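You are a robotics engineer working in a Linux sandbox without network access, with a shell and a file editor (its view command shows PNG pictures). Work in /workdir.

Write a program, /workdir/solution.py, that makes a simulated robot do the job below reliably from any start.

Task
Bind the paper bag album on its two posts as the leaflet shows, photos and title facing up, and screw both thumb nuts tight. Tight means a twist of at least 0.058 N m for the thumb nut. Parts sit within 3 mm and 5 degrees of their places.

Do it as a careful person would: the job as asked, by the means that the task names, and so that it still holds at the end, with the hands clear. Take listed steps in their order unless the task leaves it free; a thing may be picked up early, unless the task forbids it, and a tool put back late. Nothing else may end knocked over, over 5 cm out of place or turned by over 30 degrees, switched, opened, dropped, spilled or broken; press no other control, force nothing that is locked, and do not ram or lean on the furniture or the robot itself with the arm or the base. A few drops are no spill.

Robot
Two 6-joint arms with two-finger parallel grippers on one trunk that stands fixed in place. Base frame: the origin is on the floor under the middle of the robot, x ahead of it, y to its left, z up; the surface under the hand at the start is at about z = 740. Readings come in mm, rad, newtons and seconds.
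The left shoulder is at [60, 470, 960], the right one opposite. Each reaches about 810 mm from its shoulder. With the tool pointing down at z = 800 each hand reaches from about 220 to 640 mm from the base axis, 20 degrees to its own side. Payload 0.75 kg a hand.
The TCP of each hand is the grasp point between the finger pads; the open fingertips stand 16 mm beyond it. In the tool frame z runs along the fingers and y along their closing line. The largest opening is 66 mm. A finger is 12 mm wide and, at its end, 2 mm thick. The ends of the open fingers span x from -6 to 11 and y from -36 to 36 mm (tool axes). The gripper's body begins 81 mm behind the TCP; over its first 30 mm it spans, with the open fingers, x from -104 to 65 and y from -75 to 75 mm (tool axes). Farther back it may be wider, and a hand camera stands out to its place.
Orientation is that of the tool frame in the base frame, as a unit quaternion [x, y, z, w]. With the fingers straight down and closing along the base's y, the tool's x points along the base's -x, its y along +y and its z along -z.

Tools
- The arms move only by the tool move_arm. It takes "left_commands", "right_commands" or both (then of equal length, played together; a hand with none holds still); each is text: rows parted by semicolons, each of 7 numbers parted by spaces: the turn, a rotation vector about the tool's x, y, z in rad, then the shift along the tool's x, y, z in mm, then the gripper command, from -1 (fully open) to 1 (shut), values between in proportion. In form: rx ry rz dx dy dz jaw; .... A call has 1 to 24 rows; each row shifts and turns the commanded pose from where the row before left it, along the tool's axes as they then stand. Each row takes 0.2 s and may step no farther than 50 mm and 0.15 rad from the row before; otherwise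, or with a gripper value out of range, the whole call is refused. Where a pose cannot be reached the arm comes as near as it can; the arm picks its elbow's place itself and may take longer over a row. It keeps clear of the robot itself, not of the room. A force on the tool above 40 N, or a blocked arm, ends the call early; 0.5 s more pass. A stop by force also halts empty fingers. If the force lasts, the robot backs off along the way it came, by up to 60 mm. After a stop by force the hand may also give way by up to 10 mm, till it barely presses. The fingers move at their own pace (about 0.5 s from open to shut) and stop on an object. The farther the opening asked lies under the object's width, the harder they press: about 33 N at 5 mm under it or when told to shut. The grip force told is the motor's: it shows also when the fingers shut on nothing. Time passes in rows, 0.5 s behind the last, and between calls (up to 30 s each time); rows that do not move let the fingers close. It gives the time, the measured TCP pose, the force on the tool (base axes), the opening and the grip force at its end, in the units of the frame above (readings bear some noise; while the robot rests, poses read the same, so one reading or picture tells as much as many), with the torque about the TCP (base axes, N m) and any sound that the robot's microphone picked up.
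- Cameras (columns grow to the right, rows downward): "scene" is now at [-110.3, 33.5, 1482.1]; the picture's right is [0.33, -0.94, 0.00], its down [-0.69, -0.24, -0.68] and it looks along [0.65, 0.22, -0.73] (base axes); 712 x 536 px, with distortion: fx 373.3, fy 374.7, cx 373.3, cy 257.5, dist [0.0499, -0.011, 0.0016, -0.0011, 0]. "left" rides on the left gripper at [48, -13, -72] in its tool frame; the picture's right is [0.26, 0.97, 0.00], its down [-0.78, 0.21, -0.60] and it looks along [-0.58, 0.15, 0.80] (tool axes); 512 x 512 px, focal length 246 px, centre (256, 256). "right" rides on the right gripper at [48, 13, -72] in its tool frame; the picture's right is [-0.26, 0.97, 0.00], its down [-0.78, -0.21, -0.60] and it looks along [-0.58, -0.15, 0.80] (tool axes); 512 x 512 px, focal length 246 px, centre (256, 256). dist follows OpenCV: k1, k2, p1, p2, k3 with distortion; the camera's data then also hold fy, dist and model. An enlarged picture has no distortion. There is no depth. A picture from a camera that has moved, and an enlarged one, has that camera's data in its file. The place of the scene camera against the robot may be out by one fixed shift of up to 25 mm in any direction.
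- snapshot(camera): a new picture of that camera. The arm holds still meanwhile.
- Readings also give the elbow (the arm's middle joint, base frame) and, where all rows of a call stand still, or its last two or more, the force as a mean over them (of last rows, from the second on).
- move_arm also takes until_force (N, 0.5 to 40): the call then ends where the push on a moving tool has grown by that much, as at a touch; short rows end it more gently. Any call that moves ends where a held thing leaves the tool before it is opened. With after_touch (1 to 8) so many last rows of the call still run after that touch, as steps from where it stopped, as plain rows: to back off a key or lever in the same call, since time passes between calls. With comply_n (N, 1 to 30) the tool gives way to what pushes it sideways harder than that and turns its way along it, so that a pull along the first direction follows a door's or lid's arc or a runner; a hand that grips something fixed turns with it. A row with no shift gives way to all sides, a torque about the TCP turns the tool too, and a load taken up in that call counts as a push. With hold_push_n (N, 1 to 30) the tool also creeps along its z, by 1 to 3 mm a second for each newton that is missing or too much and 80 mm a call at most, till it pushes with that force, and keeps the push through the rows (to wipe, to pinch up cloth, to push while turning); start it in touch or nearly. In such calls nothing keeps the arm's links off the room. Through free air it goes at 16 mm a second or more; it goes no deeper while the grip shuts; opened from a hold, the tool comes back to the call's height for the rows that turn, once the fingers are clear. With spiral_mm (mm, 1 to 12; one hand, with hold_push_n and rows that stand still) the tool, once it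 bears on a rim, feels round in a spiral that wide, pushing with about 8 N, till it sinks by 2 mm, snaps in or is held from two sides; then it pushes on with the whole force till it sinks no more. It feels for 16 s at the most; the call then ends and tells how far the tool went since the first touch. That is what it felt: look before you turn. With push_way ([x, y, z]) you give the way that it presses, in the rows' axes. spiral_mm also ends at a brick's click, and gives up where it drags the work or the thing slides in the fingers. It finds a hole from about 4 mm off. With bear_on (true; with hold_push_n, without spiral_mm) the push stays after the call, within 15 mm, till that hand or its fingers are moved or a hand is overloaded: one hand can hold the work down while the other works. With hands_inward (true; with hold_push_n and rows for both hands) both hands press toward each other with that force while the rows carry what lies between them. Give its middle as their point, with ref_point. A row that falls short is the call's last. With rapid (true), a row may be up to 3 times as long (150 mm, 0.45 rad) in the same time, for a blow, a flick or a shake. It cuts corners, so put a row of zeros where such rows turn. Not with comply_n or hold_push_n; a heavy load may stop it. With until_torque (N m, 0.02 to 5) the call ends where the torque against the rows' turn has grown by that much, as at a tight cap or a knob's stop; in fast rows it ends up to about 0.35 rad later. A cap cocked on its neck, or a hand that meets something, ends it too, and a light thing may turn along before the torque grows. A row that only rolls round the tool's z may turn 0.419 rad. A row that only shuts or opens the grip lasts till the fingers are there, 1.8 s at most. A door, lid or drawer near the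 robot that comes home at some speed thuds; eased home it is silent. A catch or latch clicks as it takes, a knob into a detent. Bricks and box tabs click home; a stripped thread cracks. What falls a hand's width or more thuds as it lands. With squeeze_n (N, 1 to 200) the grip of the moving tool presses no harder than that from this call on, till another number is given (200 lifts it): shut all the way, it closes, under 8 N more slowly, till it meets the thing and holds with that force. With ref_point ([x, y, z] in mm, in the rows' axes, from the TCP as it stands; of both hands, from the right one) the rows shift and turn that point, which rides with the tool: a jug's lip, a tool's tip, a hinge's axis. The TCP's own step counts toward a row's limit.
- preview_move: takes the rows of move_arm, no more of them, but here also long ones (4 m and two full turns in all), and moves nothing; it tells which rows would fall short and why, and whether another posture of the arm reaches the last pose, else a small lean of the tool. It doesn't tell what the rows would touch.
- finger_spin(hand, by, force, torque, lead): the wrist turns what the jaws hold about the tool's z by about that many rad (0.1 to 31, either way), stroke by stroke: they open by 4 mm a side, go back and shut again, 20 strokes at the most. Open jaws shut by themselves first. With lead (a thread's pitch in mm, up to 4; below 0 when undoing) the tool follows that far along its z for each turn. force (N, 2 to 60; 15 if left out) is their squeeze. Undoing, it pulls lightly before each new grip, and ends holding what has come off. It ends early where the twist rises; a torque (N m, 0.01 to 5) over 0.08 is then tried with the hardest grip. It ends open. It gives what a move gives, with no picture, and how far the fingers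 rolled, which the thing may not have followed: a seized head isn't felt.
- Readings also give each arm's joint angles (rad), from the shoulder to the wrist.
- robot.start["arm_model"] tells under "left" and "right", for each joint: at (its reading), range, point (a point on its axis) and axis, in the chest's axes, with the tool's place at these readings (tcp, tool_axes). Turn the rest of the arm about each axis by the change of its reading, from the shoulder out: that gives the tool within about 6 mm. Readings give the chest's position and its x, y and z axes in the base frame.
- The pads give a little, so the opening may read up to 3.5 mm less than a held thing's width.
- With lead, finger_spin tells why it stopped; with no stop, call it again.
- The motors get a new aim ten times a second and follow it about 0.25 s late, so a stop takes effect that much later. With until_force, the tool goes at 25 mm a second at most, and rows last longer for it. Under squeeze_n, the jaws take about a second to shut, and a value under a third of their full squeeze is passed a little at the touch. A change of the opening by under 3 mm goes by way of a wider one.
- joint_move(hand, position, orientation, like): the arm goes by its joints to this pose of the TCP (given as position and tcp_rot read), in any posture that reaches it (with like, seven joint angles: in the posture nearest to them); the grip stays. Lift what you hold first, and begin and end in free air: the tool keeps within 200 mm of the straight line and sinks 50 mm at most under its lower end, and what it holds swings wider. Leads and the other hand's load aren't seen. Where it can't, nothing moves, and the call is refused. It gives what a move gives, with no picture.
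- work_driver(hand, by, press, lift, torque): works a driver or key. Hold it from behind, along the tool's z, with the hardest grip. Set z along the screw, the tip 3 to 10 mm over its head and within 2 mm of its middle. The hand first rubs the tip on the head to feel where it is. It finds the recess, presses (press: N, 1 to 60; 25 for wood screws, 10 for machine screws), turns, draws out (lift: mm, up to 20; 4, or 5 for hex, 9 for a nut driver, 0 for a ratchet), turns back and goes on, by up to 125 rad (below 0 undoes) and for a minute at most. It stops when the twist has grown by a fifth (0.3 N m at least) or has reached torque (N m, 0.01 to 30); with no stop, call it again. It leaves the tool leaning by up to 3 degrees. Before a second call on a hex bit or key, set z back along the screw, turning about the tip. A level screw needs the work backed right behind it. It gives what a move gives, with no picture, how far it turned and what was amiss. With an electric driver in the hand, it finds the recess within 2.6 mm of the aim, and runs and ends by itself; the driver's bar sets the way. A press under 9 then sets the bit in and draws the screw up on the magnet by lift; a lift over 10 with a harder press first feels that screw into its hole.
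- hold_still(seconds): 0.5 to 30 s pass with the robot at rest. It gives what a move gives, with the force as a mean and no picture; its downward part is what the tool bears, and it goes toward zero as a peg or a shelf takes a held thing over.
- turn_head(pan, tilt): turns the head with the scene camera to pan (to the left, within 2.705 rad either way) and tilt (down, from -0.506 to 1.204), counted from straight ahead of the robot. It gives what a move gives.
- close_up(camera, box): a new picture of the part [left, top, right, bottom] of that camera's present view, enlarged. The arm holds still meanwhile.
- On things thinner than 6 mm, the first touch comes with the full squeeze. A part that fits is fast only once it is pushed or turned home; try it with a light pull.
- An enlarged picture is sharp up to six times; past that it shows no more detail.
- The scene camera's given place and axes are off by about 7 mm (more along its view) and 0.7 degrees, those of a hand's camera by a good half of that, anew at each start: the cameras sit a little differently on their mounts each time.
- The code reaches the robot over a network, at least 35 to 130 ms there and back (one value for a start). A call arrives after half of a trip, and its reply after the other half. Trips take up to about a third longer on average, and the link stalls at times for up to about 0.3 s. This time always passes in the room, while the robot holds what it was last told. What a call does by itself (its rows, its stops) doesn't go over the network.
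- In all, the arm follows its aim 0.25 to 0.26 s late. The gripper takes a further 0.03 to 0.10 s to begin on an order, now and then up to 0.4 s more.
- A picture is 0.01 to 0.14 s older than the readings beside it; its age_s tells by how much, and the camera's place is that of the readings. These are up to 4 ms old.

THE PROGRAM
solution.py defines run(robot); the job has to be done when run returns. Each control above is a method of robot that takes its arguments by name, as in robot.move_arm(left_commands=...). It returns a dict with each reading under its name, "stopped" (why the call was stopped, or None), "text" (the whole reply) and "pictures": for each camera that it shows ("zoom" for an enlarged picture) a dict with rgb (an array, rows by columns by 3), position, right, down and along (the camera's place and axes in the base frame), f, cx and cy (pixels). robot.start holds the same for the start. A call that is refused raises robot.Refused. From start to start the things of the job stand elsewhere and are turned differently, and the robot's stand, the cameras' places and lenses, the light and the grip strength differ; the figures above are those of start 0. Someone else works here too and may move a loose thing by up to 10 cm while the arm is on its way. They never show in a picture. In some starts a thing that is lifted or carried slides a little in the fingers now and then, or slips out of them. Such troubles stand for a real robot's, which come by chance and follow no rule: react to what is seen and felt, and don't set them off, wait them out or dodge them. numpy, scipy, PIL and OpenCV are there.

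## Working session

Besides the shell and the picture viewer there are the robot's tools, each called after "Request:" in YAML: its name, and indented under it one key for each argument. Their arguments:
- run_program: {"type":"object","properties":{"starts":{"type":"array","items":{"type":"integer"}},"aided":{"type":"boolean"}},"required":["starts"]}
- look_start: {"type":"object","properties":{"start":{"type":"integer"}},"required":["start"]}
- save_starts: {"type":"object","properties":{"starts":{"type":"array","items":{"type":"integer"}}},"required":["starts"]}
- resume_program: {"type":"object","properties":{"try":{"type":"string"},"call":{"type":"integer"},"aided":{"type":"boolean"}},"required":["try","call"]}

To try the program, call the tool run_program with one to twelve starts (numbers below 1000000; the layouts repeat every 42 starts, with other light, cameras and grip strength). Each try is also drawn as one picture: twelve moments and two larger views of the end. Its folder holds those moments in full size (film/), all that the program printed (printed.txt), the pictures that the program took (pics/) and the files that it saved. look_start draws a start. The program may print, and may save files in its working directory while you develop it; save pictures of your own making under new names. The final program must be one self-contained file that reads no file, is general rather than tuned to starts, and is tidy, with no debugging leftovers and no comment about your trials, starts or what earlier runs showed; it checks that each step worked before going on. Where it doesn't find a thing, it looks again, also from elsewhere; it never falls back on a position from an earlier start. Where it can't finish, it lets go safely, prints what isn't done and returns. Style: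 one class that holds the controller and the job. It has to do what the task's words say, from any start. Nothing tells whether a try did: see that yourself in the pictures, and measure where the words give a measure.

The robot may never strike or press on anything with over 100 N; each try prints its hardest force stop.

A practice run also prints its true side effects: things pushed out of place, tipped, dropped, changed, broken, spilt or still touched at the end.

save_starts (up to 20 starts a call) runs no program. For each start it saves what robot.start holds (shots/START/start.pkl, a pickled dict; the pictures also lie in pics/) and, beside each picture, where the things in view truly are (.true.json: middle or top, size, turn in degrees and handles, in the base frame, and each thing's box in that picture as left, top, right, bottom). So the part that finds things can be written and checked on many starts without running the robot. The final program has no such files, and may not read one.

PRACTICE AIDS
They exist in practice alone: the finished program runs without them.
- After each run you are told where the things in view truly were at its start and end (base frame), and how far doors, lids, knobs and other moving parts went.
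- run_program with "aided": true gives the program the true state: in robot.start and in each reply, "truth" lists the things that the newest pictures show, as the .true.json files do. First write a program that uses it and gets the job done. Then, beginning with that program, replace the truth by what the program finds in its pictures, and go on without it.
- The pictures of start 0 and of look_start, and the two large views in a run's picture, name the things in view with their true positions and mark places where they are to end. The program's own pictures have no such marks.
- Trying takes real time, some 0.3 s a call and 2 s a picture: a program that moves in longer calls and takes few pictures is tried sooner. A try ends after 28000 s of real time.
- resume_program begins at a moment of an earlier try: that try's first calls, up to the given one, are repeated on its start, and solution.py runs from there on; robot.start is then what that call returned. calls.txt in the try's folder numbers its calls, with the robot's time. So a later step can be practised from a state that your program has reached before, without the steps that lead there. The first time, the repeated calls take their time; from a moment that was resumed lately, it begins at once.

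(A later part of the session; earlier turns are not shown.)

```bash
cd /workdir; sed -n 1,520p solution.py
```

```text
"""Binds a paper bag album on its two posts with a two-armed robot.

All places are in mm in the board's frame: x and y from the middle of the
cutting board, z as in the robot's base frame.
"""
from types import SimpleNamespace

import cv2
import numpy as np
from scipy.spatial.transform import Rotation

X, Y, Z = np.eye(3)
DOWN = np.diag([-1.0, 1.0, -1.0])

# The arms.
UPPER_ARM, FOREARM, HAND = np.array([59.55, 0.0, 300.0]), 300.0, 199.7
JOINT_LOW = np.array([-3.0, -1.7, 0.42, -2.98, 0.25, -2.98])
JOINT_HIGH = np.array([3.0, 1.21, 2.9, 2.98, 2.12, 2.98])
OPENING = 66.0

# What is estimated for each arm: joint offsets, sag under weight, the camera's seat,
# the board's place and turn, and small joint offsets that hold only nearby.
OFFSET, SAG, SEAT, SEAT_TURN = slice(0, 6), slice(6, 10), slice(10, 13), slice(13, 16)
ORIGIN, YAW, NEARBY = slice(16, 19), 19, slice(20, 26)
SPREAD = np.r_[0.016, 0.008, 0.01, 0.04, 0.025, 0.045, [0.002] * 4, [4.0] * 3, [0.006] * 3,
               15.0, 15.0, 1.0, 0.01, [0.0009] * 6]
NUDGES = np.vstack([np.zeros(26), np.diag(SPREAD) * 1e-3])

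# The board and the grid printed on it, whose lines stray a little from their pitch.
TABLE, MAT, BOARD = 740.0, 758.0, np.array([165.0, 345.0])
PITCH, GRID = 25.4, np.array([0.0, 12.7])
STRAY = np.zeros((2, 41))
STRAY[0, 14:27] = [-.18, .03, .03, .08, -.13, .13, .15, .14, -.02, .19, -.18, -.18, -.36]
STRAY[1, 7:33] = [-.07, .12, -.33, -.22, -.02, .2, -.13, .02, .24, .46, -.14, .01, .21,
                  -.16, -.34, .06, -.31, -.09, -.21, .11, -.03, .17, -.07, .16, .01, .21]

# What is fixed on the board: the rack's slots, the nest's outline and the two rails.
SLOTS, RACK, NEST = (-118.0, -60.0, -2.0, 56.0, 117.0), -235.0, ((-26, 106), (-72, 72))
ALBUM, RAILS, RAIL_ENDS = ((-18, 98), (-64, 64)), (8.0, 102.0), (141, 330)
BRACKETS = {'left brackets': (40, 74), 'right brackets': (-74, -40)}

# A finger's outline: its z, its two ends along x, and its inner and outer face beyond the pad.
FINGER = np.array([[16, 0, 7, 0, 2], [8, -3, 9, 0, 6], [0, -6, 11, 0, 10], [-10, -10, 12, 1, 15],
                   [-22, -15, 14, 2, 21], [-34, -20, 16, 3, 26], [-46, -26, 23, 4, 29],
                   [-57, -31, 28, 5, 29], [-76, -24, 18, 6, 29]], float)
# The rest of the hand as boxes in the tool's frame: rail, camera, motor, bracket and wrist.
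BODY = np.array([[-22, 17, -75, 75, -108, -78], [39, 65, -23, 23, -97, -73], [-40, 12, -23, 23, -136, -88],
                 [-116, -40, -22, 22, -142, -97], [-24, 24, -26, 26, -200, -136]], float)
# Half sizes of the boxes, from the floor up, round the mount of an arm.
MOUNT = ((100, 100, 900), (62, 62, 1005))
PARKED = np.array([-0.05, -0.15, 1.6, 0.0, 1.5, 0.0])

HOLE, SPAN, POST, TIPS = 3.13, 70.0, 2.5, 850.0
# A nut's radius at some heights over its middle.
NUT_SHAPE = ((-6.5, 9.0), (4.3, 9.0), (5.8, 8.5), (7.3, 4.5), (7.5, 0.1))
# The corners of the open fingers' ends, in the tool's frame.
FINGERTIPS = (np.array([[10.9, 10.75, 0], [7.4, 3.75, 16], [7.4, 0, 16], [-0.6, 0, 16], [-4.6, 0.25, 0]])
              + OPENING / 2 * Y) * np.array([[[1, -1, 1]], [[1, 1, 1]]])

# The pages in the order of the leaflet, each with its red and blue against its green, beyond the mat's.
PAGES = {'red': (1.13, -0.34), 'green': (-0.28, -0.8), 'yellow': (0.27, -1.5), 'blue': (-0.37, 0.33)}
# Places that the nest, the rack or the board's edge may hide from the scene camera.
HIDDEN = ((145, 10), (165, 160), (150, -140), (110, 350), (-60, 370), (40, -130), (30, -330), (-150, -250), (-170, 60))

# Half sizes. A strip's and a nut's own frame lies in its middle, z up, a strip's x along it.
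STRIP, NUT = np.array([55.0, 8.0, 2.0]), np.array([9.0, 9.0, 6.5])

PAD = np.array([3.5, 0.0, 12.0])
# How far a held part may be from where it is thought to be: along its own axes, then about them.
SLACK = {'sheet': np.array([3, 3, 0.8, 0.025, 0.025, 0.1]), 'strip': np.array([4, 0.5, 0.8, 0.04, 0.07, 0.02])}

# Between which readings of the opening a thing is held well.
WIDTHS = {'strip': (12, 17.3), 'nut': (15.8, 23)}

# How far an end of the board is drawn toward the robot; its middle then moves about half as far.
DRAW = 70.0

# The height of a nut's middle when it rests on a post's tip, when it has sunk to the thread, and when it is tight.
PERCHED, STARTED, SEATED, LEAD = TIPS + 6.5, TIPS + 2.8, TIPS - 2.3, 0.8
# While it is turned: the pads' height, how much lower they are told to go to touch the cover and to press it,
# and the step of a stroke.
GRIPPED, TOUCH, PRESS, STEP = TIPS - 0.5, 4.0, 11.0, np.pi / 36

Trouble = RuntimeError


def turn(vector):
    """Rotation matrices from rotation vectors."""
    vector = np.array(vector, float)
    return Rotation.from_rotvec(vector.reshape(-1, 3)).as_matrix().reshape(*vector.shape, 3)


def turn_of(matrix):
    """Rotation vectors from rotation matrices."""
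    matrix = np.array(matrix)
    return Rotation.from_matrix(matrix.reshape(-1, 3, 3)).as_rotvec().reshape(matrix.shape[:-1])


def about(axis, angle):
    """Rotation matrices about a unit axis, for an angle or an array of angles."""
    k = np.cross(np.eye(3), axis)
    angle = np.asarray(angle, float)[..., None, None]
    return np.eye(3) + np.sin(angle) * k + (1 - np.cos(angle)) * (k @ k)


def norm(vector):
    return np.linalg.norm(vector, axis=-1)


def unit(vector):
    return vector / norm(vector)[..., None]


def apply(matrix, vector):
    return np.einsum('...ij,...j->...i', matrix, vector)


def lattice(*axes):
    """All combinations of the given values, one to a row."""
    return np.stack(np.meshgrid(*axes, indexing='ij'), -1).reshape(-1, len(axes)).astype(float)


def project(view, points):
    local = (np.asarray(points, float) - view.p) @ view.R
    return local[..., :2] / np.maximum(local[..., 2:], 1e-3) * view.f + view.c


def rays(view, pixels):
    flat = (np.asarray(pixels, float) - view.c) / view.f
    return np.concatenate([flat, np.ones_like(flat[..., :1])], -1) @ view.R.T


def at_height(view, pixels, z):
    """Where the rays through these pixels meet a level plane."""
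    way = rays(view, pixels)
    return view.p + way * ((z - view.p[2]) / np.minimum(way[..., 2:], -1e-6))


def in_view(view, points, margin=0):
    pixels = project(view, points)
    size = np.array(view.rgb.shape[1::-1])
    ahead = (np.asarray(points) - view.p) @ view.R[:, 2] > 5
    return ahead & (pixels > margin).all(-1) & (pixels < size - 1 - margin).all(-1)


def flatten(view, image, corner, across, down, size, how=cv2.INTER_LINEAR):
    """The picture as it lies on a plane: pixel (i, j) shows corner + i * across + j * down."""
    lens = np.array([[view.f, 0, view.c[0]], [0, view.f, view.c[1]], [0, 0, 1]])
    matrix = lens @ view.R.T @ np.stack([across, down, np.asarray(corner) - view.p], 1)
    return cv2.warpPerspective(image, matrix, tuple(int(n) for n in size), flags=how | cv2.WARP_INVERSE_MAP)


def changed(thing, **values):
    return SimpleNamespace(**{**vars(thing), **values})


def shrunk(view, factor):
    """The same view with a coarser picture."""
    rgb = cv2.resize(view.rgb, None, fx=1 / factor, fy=1 / factor, interpolation=cv2.INTER_AREA)
    return changed(view, rgb=rgb, f=view.f / factor, c=(view.c + 0.5) / factor - 0.5, edges=None)


def standing(slot):
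    """A box round the sheet in a slot of the rack."""
    return block((SLOTS[slot] - 5, SLOTS[slot] + 5), (RACK - 57, RACK + 57), 886 if slot == 4 else 880)


def box(middle, half, yaw=0.0):
    return np.r_[middle, half, yaw]


def block(x, y, top):
    """An upright box that stands on the floor."""
    return box([np.mean(x), np.mean(y), top / 2], [np.ptp(x) / 2, np.ptp(y) / 2, top / 2])


def distances(points, boxes):
    """The distance from each point to the nearest box, right up to 80 mm; negative inside."""
    points = np.asarray(points, np.float32)
    least = np.full(points.shape[:-1], 1e3, np.float32)
    boxes, flat = np.array(boxes, np.float32).reshape(-1, 7), points.reshape(-1, 3)
    span = np.where(boxes[:, 6:] == 0, boxes[:, 3:6], norm(boxes[:, 3:6])[:, None]) + 80
    near = ((boxes[:, :3] + span > flat.min(0, initial=1e4)) & (boxes[:, :3] - span < flat.max(0, initial=-1e4))).all(1)
    for x, y, z, half_x, half_y, half_z, yaw in boxes[near]:
        dx, dy, cos, sin = points[..., 0] - x, points[..., 1] - y, np.cos(yaw), np.sin(yaw)
        a, b = abs(cos * dx + sin * dy) - half_x, abs(cos * dy - sin * dx) - half_y
        c = abs(points[..., 2] - z) - half_z
        outside = np.sqrt(np.maximum(a, 0) ** 2 + np.maximum(b, 0) ** 2 + np.maximum(c, 0) ** 2)
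        least = np.minimum(least, outside + np.minimum(np.maximum(np.maximum(a, b), c), 0))
    return least


def rim(thing):
    """Points along the upper edges of a box and down its corners."""
    x, y, z, half_x, half_y, half_z, _ = thing
    points = lattice(*[np.linspace(-half, half, int(half / 7) + 2) for half in (half_x, half_y)], -18 * np.arange(5))
    sides = (abs(points[:, :2]) > [half_x - 1, half_y - 1]).sum(1)
    return points[sides + (points[:, 2] == 0) > 1] + [x, y, z + half_z]


def boxes_of(ranges):
    ranges = np.reshape(ranges, (-1, 3, 2))
    return np.c_[ranges.mean(2), np.ptp(ranges, axis=2) / 2, np.zeros(len(ranges))]


def frame(along, closing):
    """Tool axes from the way the fingers point and the line on which they close."""
    along = unit(np.asarray(along, float))
    across = unit(np.cross(closing, along))
    return np.stack([across, np.cross(along, across), along + 0 * across], -1)


def ring(middle, radius, axes=np.eye(3), count=24):
    """Points and tangents round a circle."""
    angle = np.arange(count) * 2 * np.pi / count
    out = np.stack([np.cos(angle), np.sin(angle), 0 * angle], 1) @ axes.T
    return np.stack([middle + radius * out, np.cross(axes[:, 2], out)], 1)


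def stroke(start, end, count):
    """Points and tangents along a straight edge."""
    return np.stack([np.linspace(start, end, count), [unit(np.subtract(end, start))] * count], 1)


def rectangle(x, y, z, spacing):
    """Points and tangents round a level rectangle."""
    ends = np.array([[x[i], y[j], z] for i, j in ((0, 0), (1, 0), (1, 1), (0, 1), (0, 0))], float)
    return np.vstack([stroke(a, b, int(norm(b - a) / spacing) + 3)[1:-1] for a, b in zip(ends, ends[1:])])


def holes(thing):
    """The middles of the two holes in the upper face of a sheet or a strip."""
    return thing.middle[..., None, :] + np.array([[-SPAN / 2, 0, 2], [SPAN / 2, 0, 2]]) @ np.swapaxes(thing.axes, -1, -2)


def tint_of(view):
    """For each pixel, the logs of its red and blue over its green, beyond those of the mat."""
    logs = np.log(cv2.GaussianBlur(view.rgb.astype(np.float32), (0, 0), 1.0) + 8)
    return (logs[..., [0, 2]] - logs[..., 1:2] - view.mat_tint).astype(np.float32)


def disc(diameter):
    return cv2.getStructuringElement(cv2.MORPH_ELLIPSE, (int(diameter) | 1,) * 2)


def lying_height(axis):
    """How high a nut's middle is over what it rests on."""
    return max(radius * norm(axis[:2]) - z * axis[2] for z, radius in NUT_SHAPE)


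def part(kind, middle, axes=np.eye(3)):
    return SimpleNamespace(kind=kind, middle=np.array(middle, float), axes=axes)


def bounds(thing):
    """An upright box round a strip or a nut."""
    if thing.kind == 'nut':
        return box(thing.middle, [9, 9, 9 - 2.5 * thing.axes[2, 2] ** 8])
    return box(thing.middle, STRIP + 55 * abs(thing.axes[2, 0]) * Z, np.arctan2(thing.axes[1, 0], thing.axes[0, 0]))


def tool_for(thing, held):
    """The tool's pose that gives a held thing this pose."""
    axes = thing.axes @ held.axes.T
    return thing.middle - axes @ held.middle, axes


def corners(kind):
    """Points on a part's outline, in its own frame."""
    if kind == 'sheet':
        return lattice(np.linspace(-58, 58, 7), np.linspace(-115, 11, 7), [-3, 3])
    return lattice(np.linspace(-55, 55, 8), [-8, 8], [-2]) if kind == 'strip' else lattice([-7, 7], [-7, 7], [-6, 6])


class AlbumBinder:
    """Drives both arms and does the job with them."""

    def __init__(self, robot):
        self.robot, self.now = robot, robot.start
        self.left, self.right = self.arms = self.new_arm('left'), self.new_arm('right')
        self.things, self.loose, self.top, self.caution = {}, {}, 807.0, 1.0
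        self.head, self.slots, self.drawn, self.numbers = None, None, None, iter(range(10 ** 6))
        self.chance, self.misses, self.origin, self.board_drawn = np.random.default_rng(0), [], None, False
        self.posts = np.array([[5.0, 52.0, TIPS], [75.0, 52.0, TIPS]])

    def furnish(self):
        """Enters what stands at a fixed place on and round the board."""
        self.things.update(table=block((-900, 900), (-1200, 1200), TABLE), board=box([0, 0, MAT - 20], [*BOARD, 20]),
                           stand=block((-900, 178 - self.origin[0]), (-1200, 1200), 835), nest=block(*NEST, 803),
                           stack=block(*ALBUM, self.top), **{name: block((-27, 107), y, 811) for name, y in BRACKETS.items()})
        heights = (TABLE, 752, 768, 790, 815, 845, 885, 940, 1010)
        for i, (foot, top) in enumerate(zip(heights, heights[1:])):
            self.things['leaflet%d' % i] = block((209 + 0.56 * (foot - TABLE), 600), (-420, 420), top)
        for i, (post, x) in enumerate(zip(self.posts, RAILS)):
            self.things['post%d' % i] = box(post - 25 * Z, [3, 3, 25])
            self.things['rail%d' % i] = block((x - 4, x + 4), RAIL_ENDS, 768)
        for i, x in enumerate(SLOTS):
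            self.things['slot%d' % i] = block((x - 11, x + 11), (RACK - 63, RACK + 63), 777)
            self.things['sheet%d' % i] = standing(i)

    # ------------------------------------------------------------------ the arms

    def new_arm(self, name):
        start = self.robot.start
        arm = SimpleNamespace(
            name=name, side=-1.0 if name == 'left' else 1.0,
            shoulder=np.array(start['arm_model'][name]['point'][1]) + np.round(start['chest position']),
            state=np.zeros(26), usual=np.zeros(26), doubt=np.eye(26), misfit=0.0, looks=[], tips=None,
            aim=None, calls=0, trim=np.zeros((2, 6)), jaw=-1.0, held=None, best_score=0.0)
        arm.state[SAG] = arm.usual[SAG] = [0.002, 0.002, 0.001, 0.001]
        _, _, tcp, axes = self.chain(arm, self.joints(arm))
        view = self.view_of(start['pictures'][name])
        arm.camera = changed(view, p=(view.p - tcp) @ axes, R=axes.T @ view.R, mat_tint=np.zeros(2))
        return arm

    def call(self, control, **arguments):
        reply = getattr(self.robot, control)(**arguments)
        if 'left_position' in reply:
            self.now = reply
        return reply

    @staticmethod
    def chain(arm, q):
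        """Elbow, wrist, TCP and tool axes of the ideal arm, in the base frame."""
        q = np.asarray(q)
        waist = about(Z, arm.side * q[..., 0])
        elbow = arm.shoulder + waist @ about(Y, q[..., 1]) @ UPPER_ARM
        fore = waist @ about(Y, q[..., 1] + q[..., 2])
        wrist = elbow + FOREARM * fore[..., 2]
        axes = fore @ about(Z, arm.side * q[..., 3]) @ about(Y, q[..., 4]) @ about(Z, arm.side * q[..., 5])
        return elbow, wrist, wrist + HAND * axes[..., 2], axes

    @staticmethod
    def unchain(arm, tcp, axes):
        """Joint angles of the ideal arm for poses in the base frame; out of reach it is stretched."""
        wrist = tcp - HAND * axes[..., 2] - arm.shoulder
        upper, crook = norm(UPPER_ARM), np.arctan2(UPPER_ARM[0], UPPER_ARM[2])
        heading = np.arctan2(wrist[..., 1], wrist[..., 0])
        bend = np.arccos(np.clip((norm(wrist) ** 2 - upper ** 2 - FOREARM ** 2) / (2 * upper * FOREARM), -1, 1))
        lean = (np.arctan2(norm(wrist[..., :2]), wrist[..., 2])
                - np.arctan2(FOREARM * np.sin(bend), upper + FOREARM * np.cos(bend)))
        rest = about(Y, -lean - bend) @ about(Z, -heading) @ axes
        return np.stack([arm.side * heading, lean - crook, bend + crook,
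                         arm.side * np.arctan2(rest[..., 1, 2], rest[..., 0, 2]),
                         np.arccos(np.clip(rest[..., 2, 2], -1, 1)),
                         arm.side * np.arctan2(rest[..., 2, 1], -rest[..., 2, 0])], -1)

    @staticmethod
    def weights(arm, q):
        """How hard gravity turns the shoulder, the elbow and the first two wrist joints; about 1 at most."""
        fore = q[..., 1] + q[..., 2]
        pitch = np.sin(fore) * np.cos(q[..., 4]) * np.cos(q[..., 3]) + np.cos(fore) * np.sin(q[..., 4])
        hand = np.sin(fore) * np.cos(q[..., 4]) + np.cos(fore) * np.sin(q[..., 4]) * np.cos(q[..., 3])
        elbow = 0.8 * np.sin(fore) + 0.2 * hand
        return np.stack([0.6 * np.sin(q[..., 1] + 0.2) + 0.4 * elbow, elbow,
                         -np.sin(fore) * np.sin(q[..., 4]) * np.sin(q[..., 3]), pitch], -1)

    def joints(self, arm):
        """The joint readings, refined by the finer reading of the TCP's place."""
        q = np.array(self.now[arm.name + '_joint angles'])[[0, 1, 3, 4, 5, 6]]
        tcp = self.chain(arm, q + np.vstack([np.zeros(6), 1e-5 * np.eye(6)]))[2]
        slope = (tcp[1:] - tcp[0]).T / 1e-5
        miss = self.now[arm.name + '_position'] - tcp[0]
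        return q + slope.T @ np.linalg.solve(slope @ slope.T + 300.0 ** 2 * np.eye(3), miss)

    def bending(self, arm, q, state):
        """What the true joint angles have beyond those that are read."""
        extra = state[..., OFFSET] + state[..., NEARBY] + 0 * q
        extra[..., 1:5] += state[..., SAG] * self.weights(arm, q)
        return extra

    def links(self, arm, q, state=None):
        """The true elbow, wrist, TCP and tool axes at these readings, in the board's frame."""
        state = arm.state if state is None else state
        *points, axes = self.chain(arm, q + self.bending(arm, q, state))
        back = about(Z, -state[..., YAW])
        return [apply(back, point - state[..., ORIGIN]) for point in points] + [back @ axes]

    def pose(self, arm, q=None):
        return self.links(arm, self.joints(arm) if q is None else q)[2:]

    def solve(self, arm, tcp, axes):
        """The readings at which the tool truly has these poses."""
        forth = about(Z, arm.state[YAW])
        q = self.unchain(arm, apply(forth, np.asarray(tcp, float)) + arm.state[ORIGIN], forth @ axes)
        return q - self.bending(arm, q - arm.state[OFFSET], arm.state)

    def lag(self, arm, q, way):
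        """How far each joint comes to rest from its command, by the way it last moved; 0 for one at ease."""
        weight = np.r_[0.0, self.weights(arm, q), 0.0]
        sag = np.array([0, 28, 9, 8, 5, 0]) * weight + [0, 6, 0, 0, 0, 0]
        band = np.array([3.1, 7, 7, 2, 4.3, 3.3]) + np.array([0, 18, 2, 2, 0, 0]) * abs(weight)
        return (sag - way * band) / 1000 + arm.trim.mean(0) + way * (arm.trim[0] - arm.trim[1]) / 2

    def take_up(self, arm):
        """Commands the pose where the arm stands, so that its command is known again."""
        q = self.joints(arm)
        arm.aim, arm.calls = q - self.lag(arm, q, 0), 0
        _, _, tcp, axes = self.chain(arm, arm.aim)
        try:
            self.call('joint_move', hand=arm.name, position=tcp.tolist(),
                      orientation=Rotation.from_matrix(axes).as_quat().tolist(), like=np.insert(arm.aim, 2, 0).tolist())
        except self.robot.Refused:
            arm.aim = q

    def send(self, arm, aims, jaws=None, **options):
        """Plays joint commands as rows of the tool; tells whether all of them were played."""
        jaws = [arm.jaw] * len(aims) if jaws is None else jaws
        rows, last = [], arm.aim
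        for aim, jaw in zip(aims, jaws):
            _, _, ends, axes = self.chain(arm, np.array([last, aim]))
            count = int(max(norm(ends[1] - ends[0]) / 47, norm(turn_of(axes[0].T @ axes[1])) / 0.14)) + 1
            steps = np.linspace(last, aim, count + 1)
            _, _, tcp, axes = self.chain(arm, steps)
            for i in range(count):
                row = [*turn_of(axes[i].T @ axes[i + 1]), *((tcp[i + 1] - tcp[i]) @ axes[i]), jaw]
                rows.append((' '.join('%.6f' % value for value in row), steps[i + 1], jaw))
            last = aim
        for first in range(0, len(rows), 24):
            some = rows[first:first + 24]
            reply = self.call('move_arm', **{arm.name + '_commands': ';'.join(row[0] for row in some)}, **options)
            (_, arm.aim, arm.jaw), arm.calls = some[-1], arm.calls + 1
            short = reply['stopped'] or 'out of reach' in reply['text']
            if short:
                self.take_up(arm)
            if arm.held is not None and self.width(arm) < (0.4 if arm.held.kind == 'sheet' else 6.5):
                arm.held = None
                raise Trouble('a part slipped out of the %s hand' % arm.name)
            if short:
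                return False
        return True

    def follow(self, arm, path, pace=1.0, jaw=None, learn=True, **options):
        """Moves along finely spaced joint readings, leading each joint by its lag."""
        path = np.vstack([self.joints(arm), path])
        _, _, tcp, axes = self.chain(arm, path)
        cost = np.max([norm(np.diff(tcp, axis=0)) / 35, abs(np.diff(path, axis=0)).max(1) / 0.14,
                       norm(turn_of(axes[:-1].transpose(0, 2, 1) @ axes[1:])) / 0.11], 0)
        cost = np.r_[0, np.cumsum(cost + 1e-9)] / pace
        count = int(cost[-1]) + 1
        shares = np.r_[0.4, np.ones(count - 1), 0.4] if count > 1 else np.ones(1)
        marks = np.cumsum(shares) / shares.sum() * cost[-1]
        points = np.stack([np.interp(marks, cost, joint) for joint in path.T], 1)
        aims, last, way = [], path[0], np.zeros(6)
        for point in points:
            moves = abs(point - last) > 4e-4
            way, last = np.where(moves, np.sign(point - last), way), np.where(moves, point, last)
            aims.append(point - self.lag(arm, point, way))
        done = self.send(arm, aims, None if jaw is None else [jaw] * len(aims), **options)
        if done and learn:
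            miss = np.clip(self.joints(arm) - points[-1], -0.015, 0.015) * abs(way)
            arm.trim[(way < 0).astype(int), np.arange(6)] += np.array([0.2, 0.3, 0.15, 0.1, 0.1, 0.1]) * miss
            arm.trim = np.clip(arm.trim, -0.02, 0.02)
        return done

    def line(self, arm, start, end, count=24):
        """Joint readings along the straight way between two poses."""
        share = np.linspace(0, 1, count + 1)[1:, None]
        axes = start[1] @ turn(share * turn_of(start[1].T @ end[1]))
        return self.solve(arm, start[0] + share * (np.asarray(end[0]) - start[0]), axes)

    def glide(self, arm, tcp, axes=None, **options):
        start = self.pose(arm)
        return self.follow(arm, self.line(arm, start, (tcp, start[1] if axes is None else axes)), **options)

    def slopes(self, arm, point):
        """The joints, a point that rides with the tool, the tool's axes, and how both follow each joint."""
        q = self.joints(arm)
        places, frames = self.pose(arm, q + np.vstack([np.zeros(6), 1e-5 * np.eye(6)]))
        places = places + frames @ point
        return q, places[0], frames[0], np.hstack([places[1:] - places[0], turn_of(frames[1:] @ frames[0].T)]).T / 1e-5

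    def settle(self, arm, goal, axes, point, within=0.7, above=(-1.0, 1.0), slant=(0.025, 0.025, 0.012), tries=6):
        """Brings a point that rides with the tool to where the shoulder alone would lower it onto a goal.

        It ends between the given heights above the goal; what is left of the error sideways is given back.
        """
        for attempt in range(tries + 1):
            q, place, now, slope = self.slopes(arm, point)
            fall, height = slope[:3, 1] / slope[2, 1], place[2] - goal[2]
            aside, skew = goal + height * fall - place, turn_of(axes @ now.T)
            square, level = (abs(skew) < slant).all(), above[0] < height < above[1]
            if norm(aside) < within and square and level or attempt == tries:
                return norm(aside)
            if square:
                step = np.r_[np.linalg.solve(slope[:3, :3], aside), np.zeros(3)]
            else:
                step = np.linalg.solve(slope, np.r_[aside, skew])
            landing = height + slope[2] @ step - slope[2, 1] * step[1]
            step[1] = 0 if above[0] < landing < above[1] else (np.mean(above) - landing) / slope[2, 1]
            step[[0, 2]] *= norm(slope[:2, [0, 2]].T) * abs(step[[0, 2]]) > 0.55 * within
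            self.follow(arm, [q + step])

    def sink(self, arm, point, depth, rows=3, **options):
        """Lowers the tool by the shoulder alone, which leaves the other joints where they stick."""
        q, _, _, slope = self.slopes(arm, point)
        step = -depth / slope[2, 1] * np.eye(6)[1]
        return self.send(arm, np.linspace(q, q + step, rows + 1)[1:] - self.lag(arm, q, np.sign(step)), **options)

    def set_jaws(self, arm, width, rows=3, **options):
        self.send(arm, [arm.aim] * rows, [1 - 2 * width / OPENING] * rows, **options)
        return self.now[arm.name + '_grip_width']

    # ------------------------------------------------- finding a camera's place

    @staticmethod
    def view_of(picture, arm=None):
        left, _, right = np.linalg.svd(np.array([picture['right'], picture['down'], picture['along']], float).T)
        return SimpleNamespace(p=np.array(picture['position'], float), R=left @ right, f=picture['f'],
                               c=np.array([picture['cx'], picture['cy']]) - 0.5, rgb=picture['rgb'], arm=arm,
                               edges=None)

    def camera_pose(self, arm, q=None, state=None):
        state = arm.state if state is None else state
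        _, _, tcp, axes = self.links(arm, self.joints(arm) if q is None else q, state)
        return tcp + apply(axes, arm.camera.p + state[..., SEAT]), axes @ turn(state[..., SEAT_TURN]) @ arm.camera.R

    def eye(self, arm):
        """The hand's camera as it stands."""
        p, R = self.camera_pose(arm)
```

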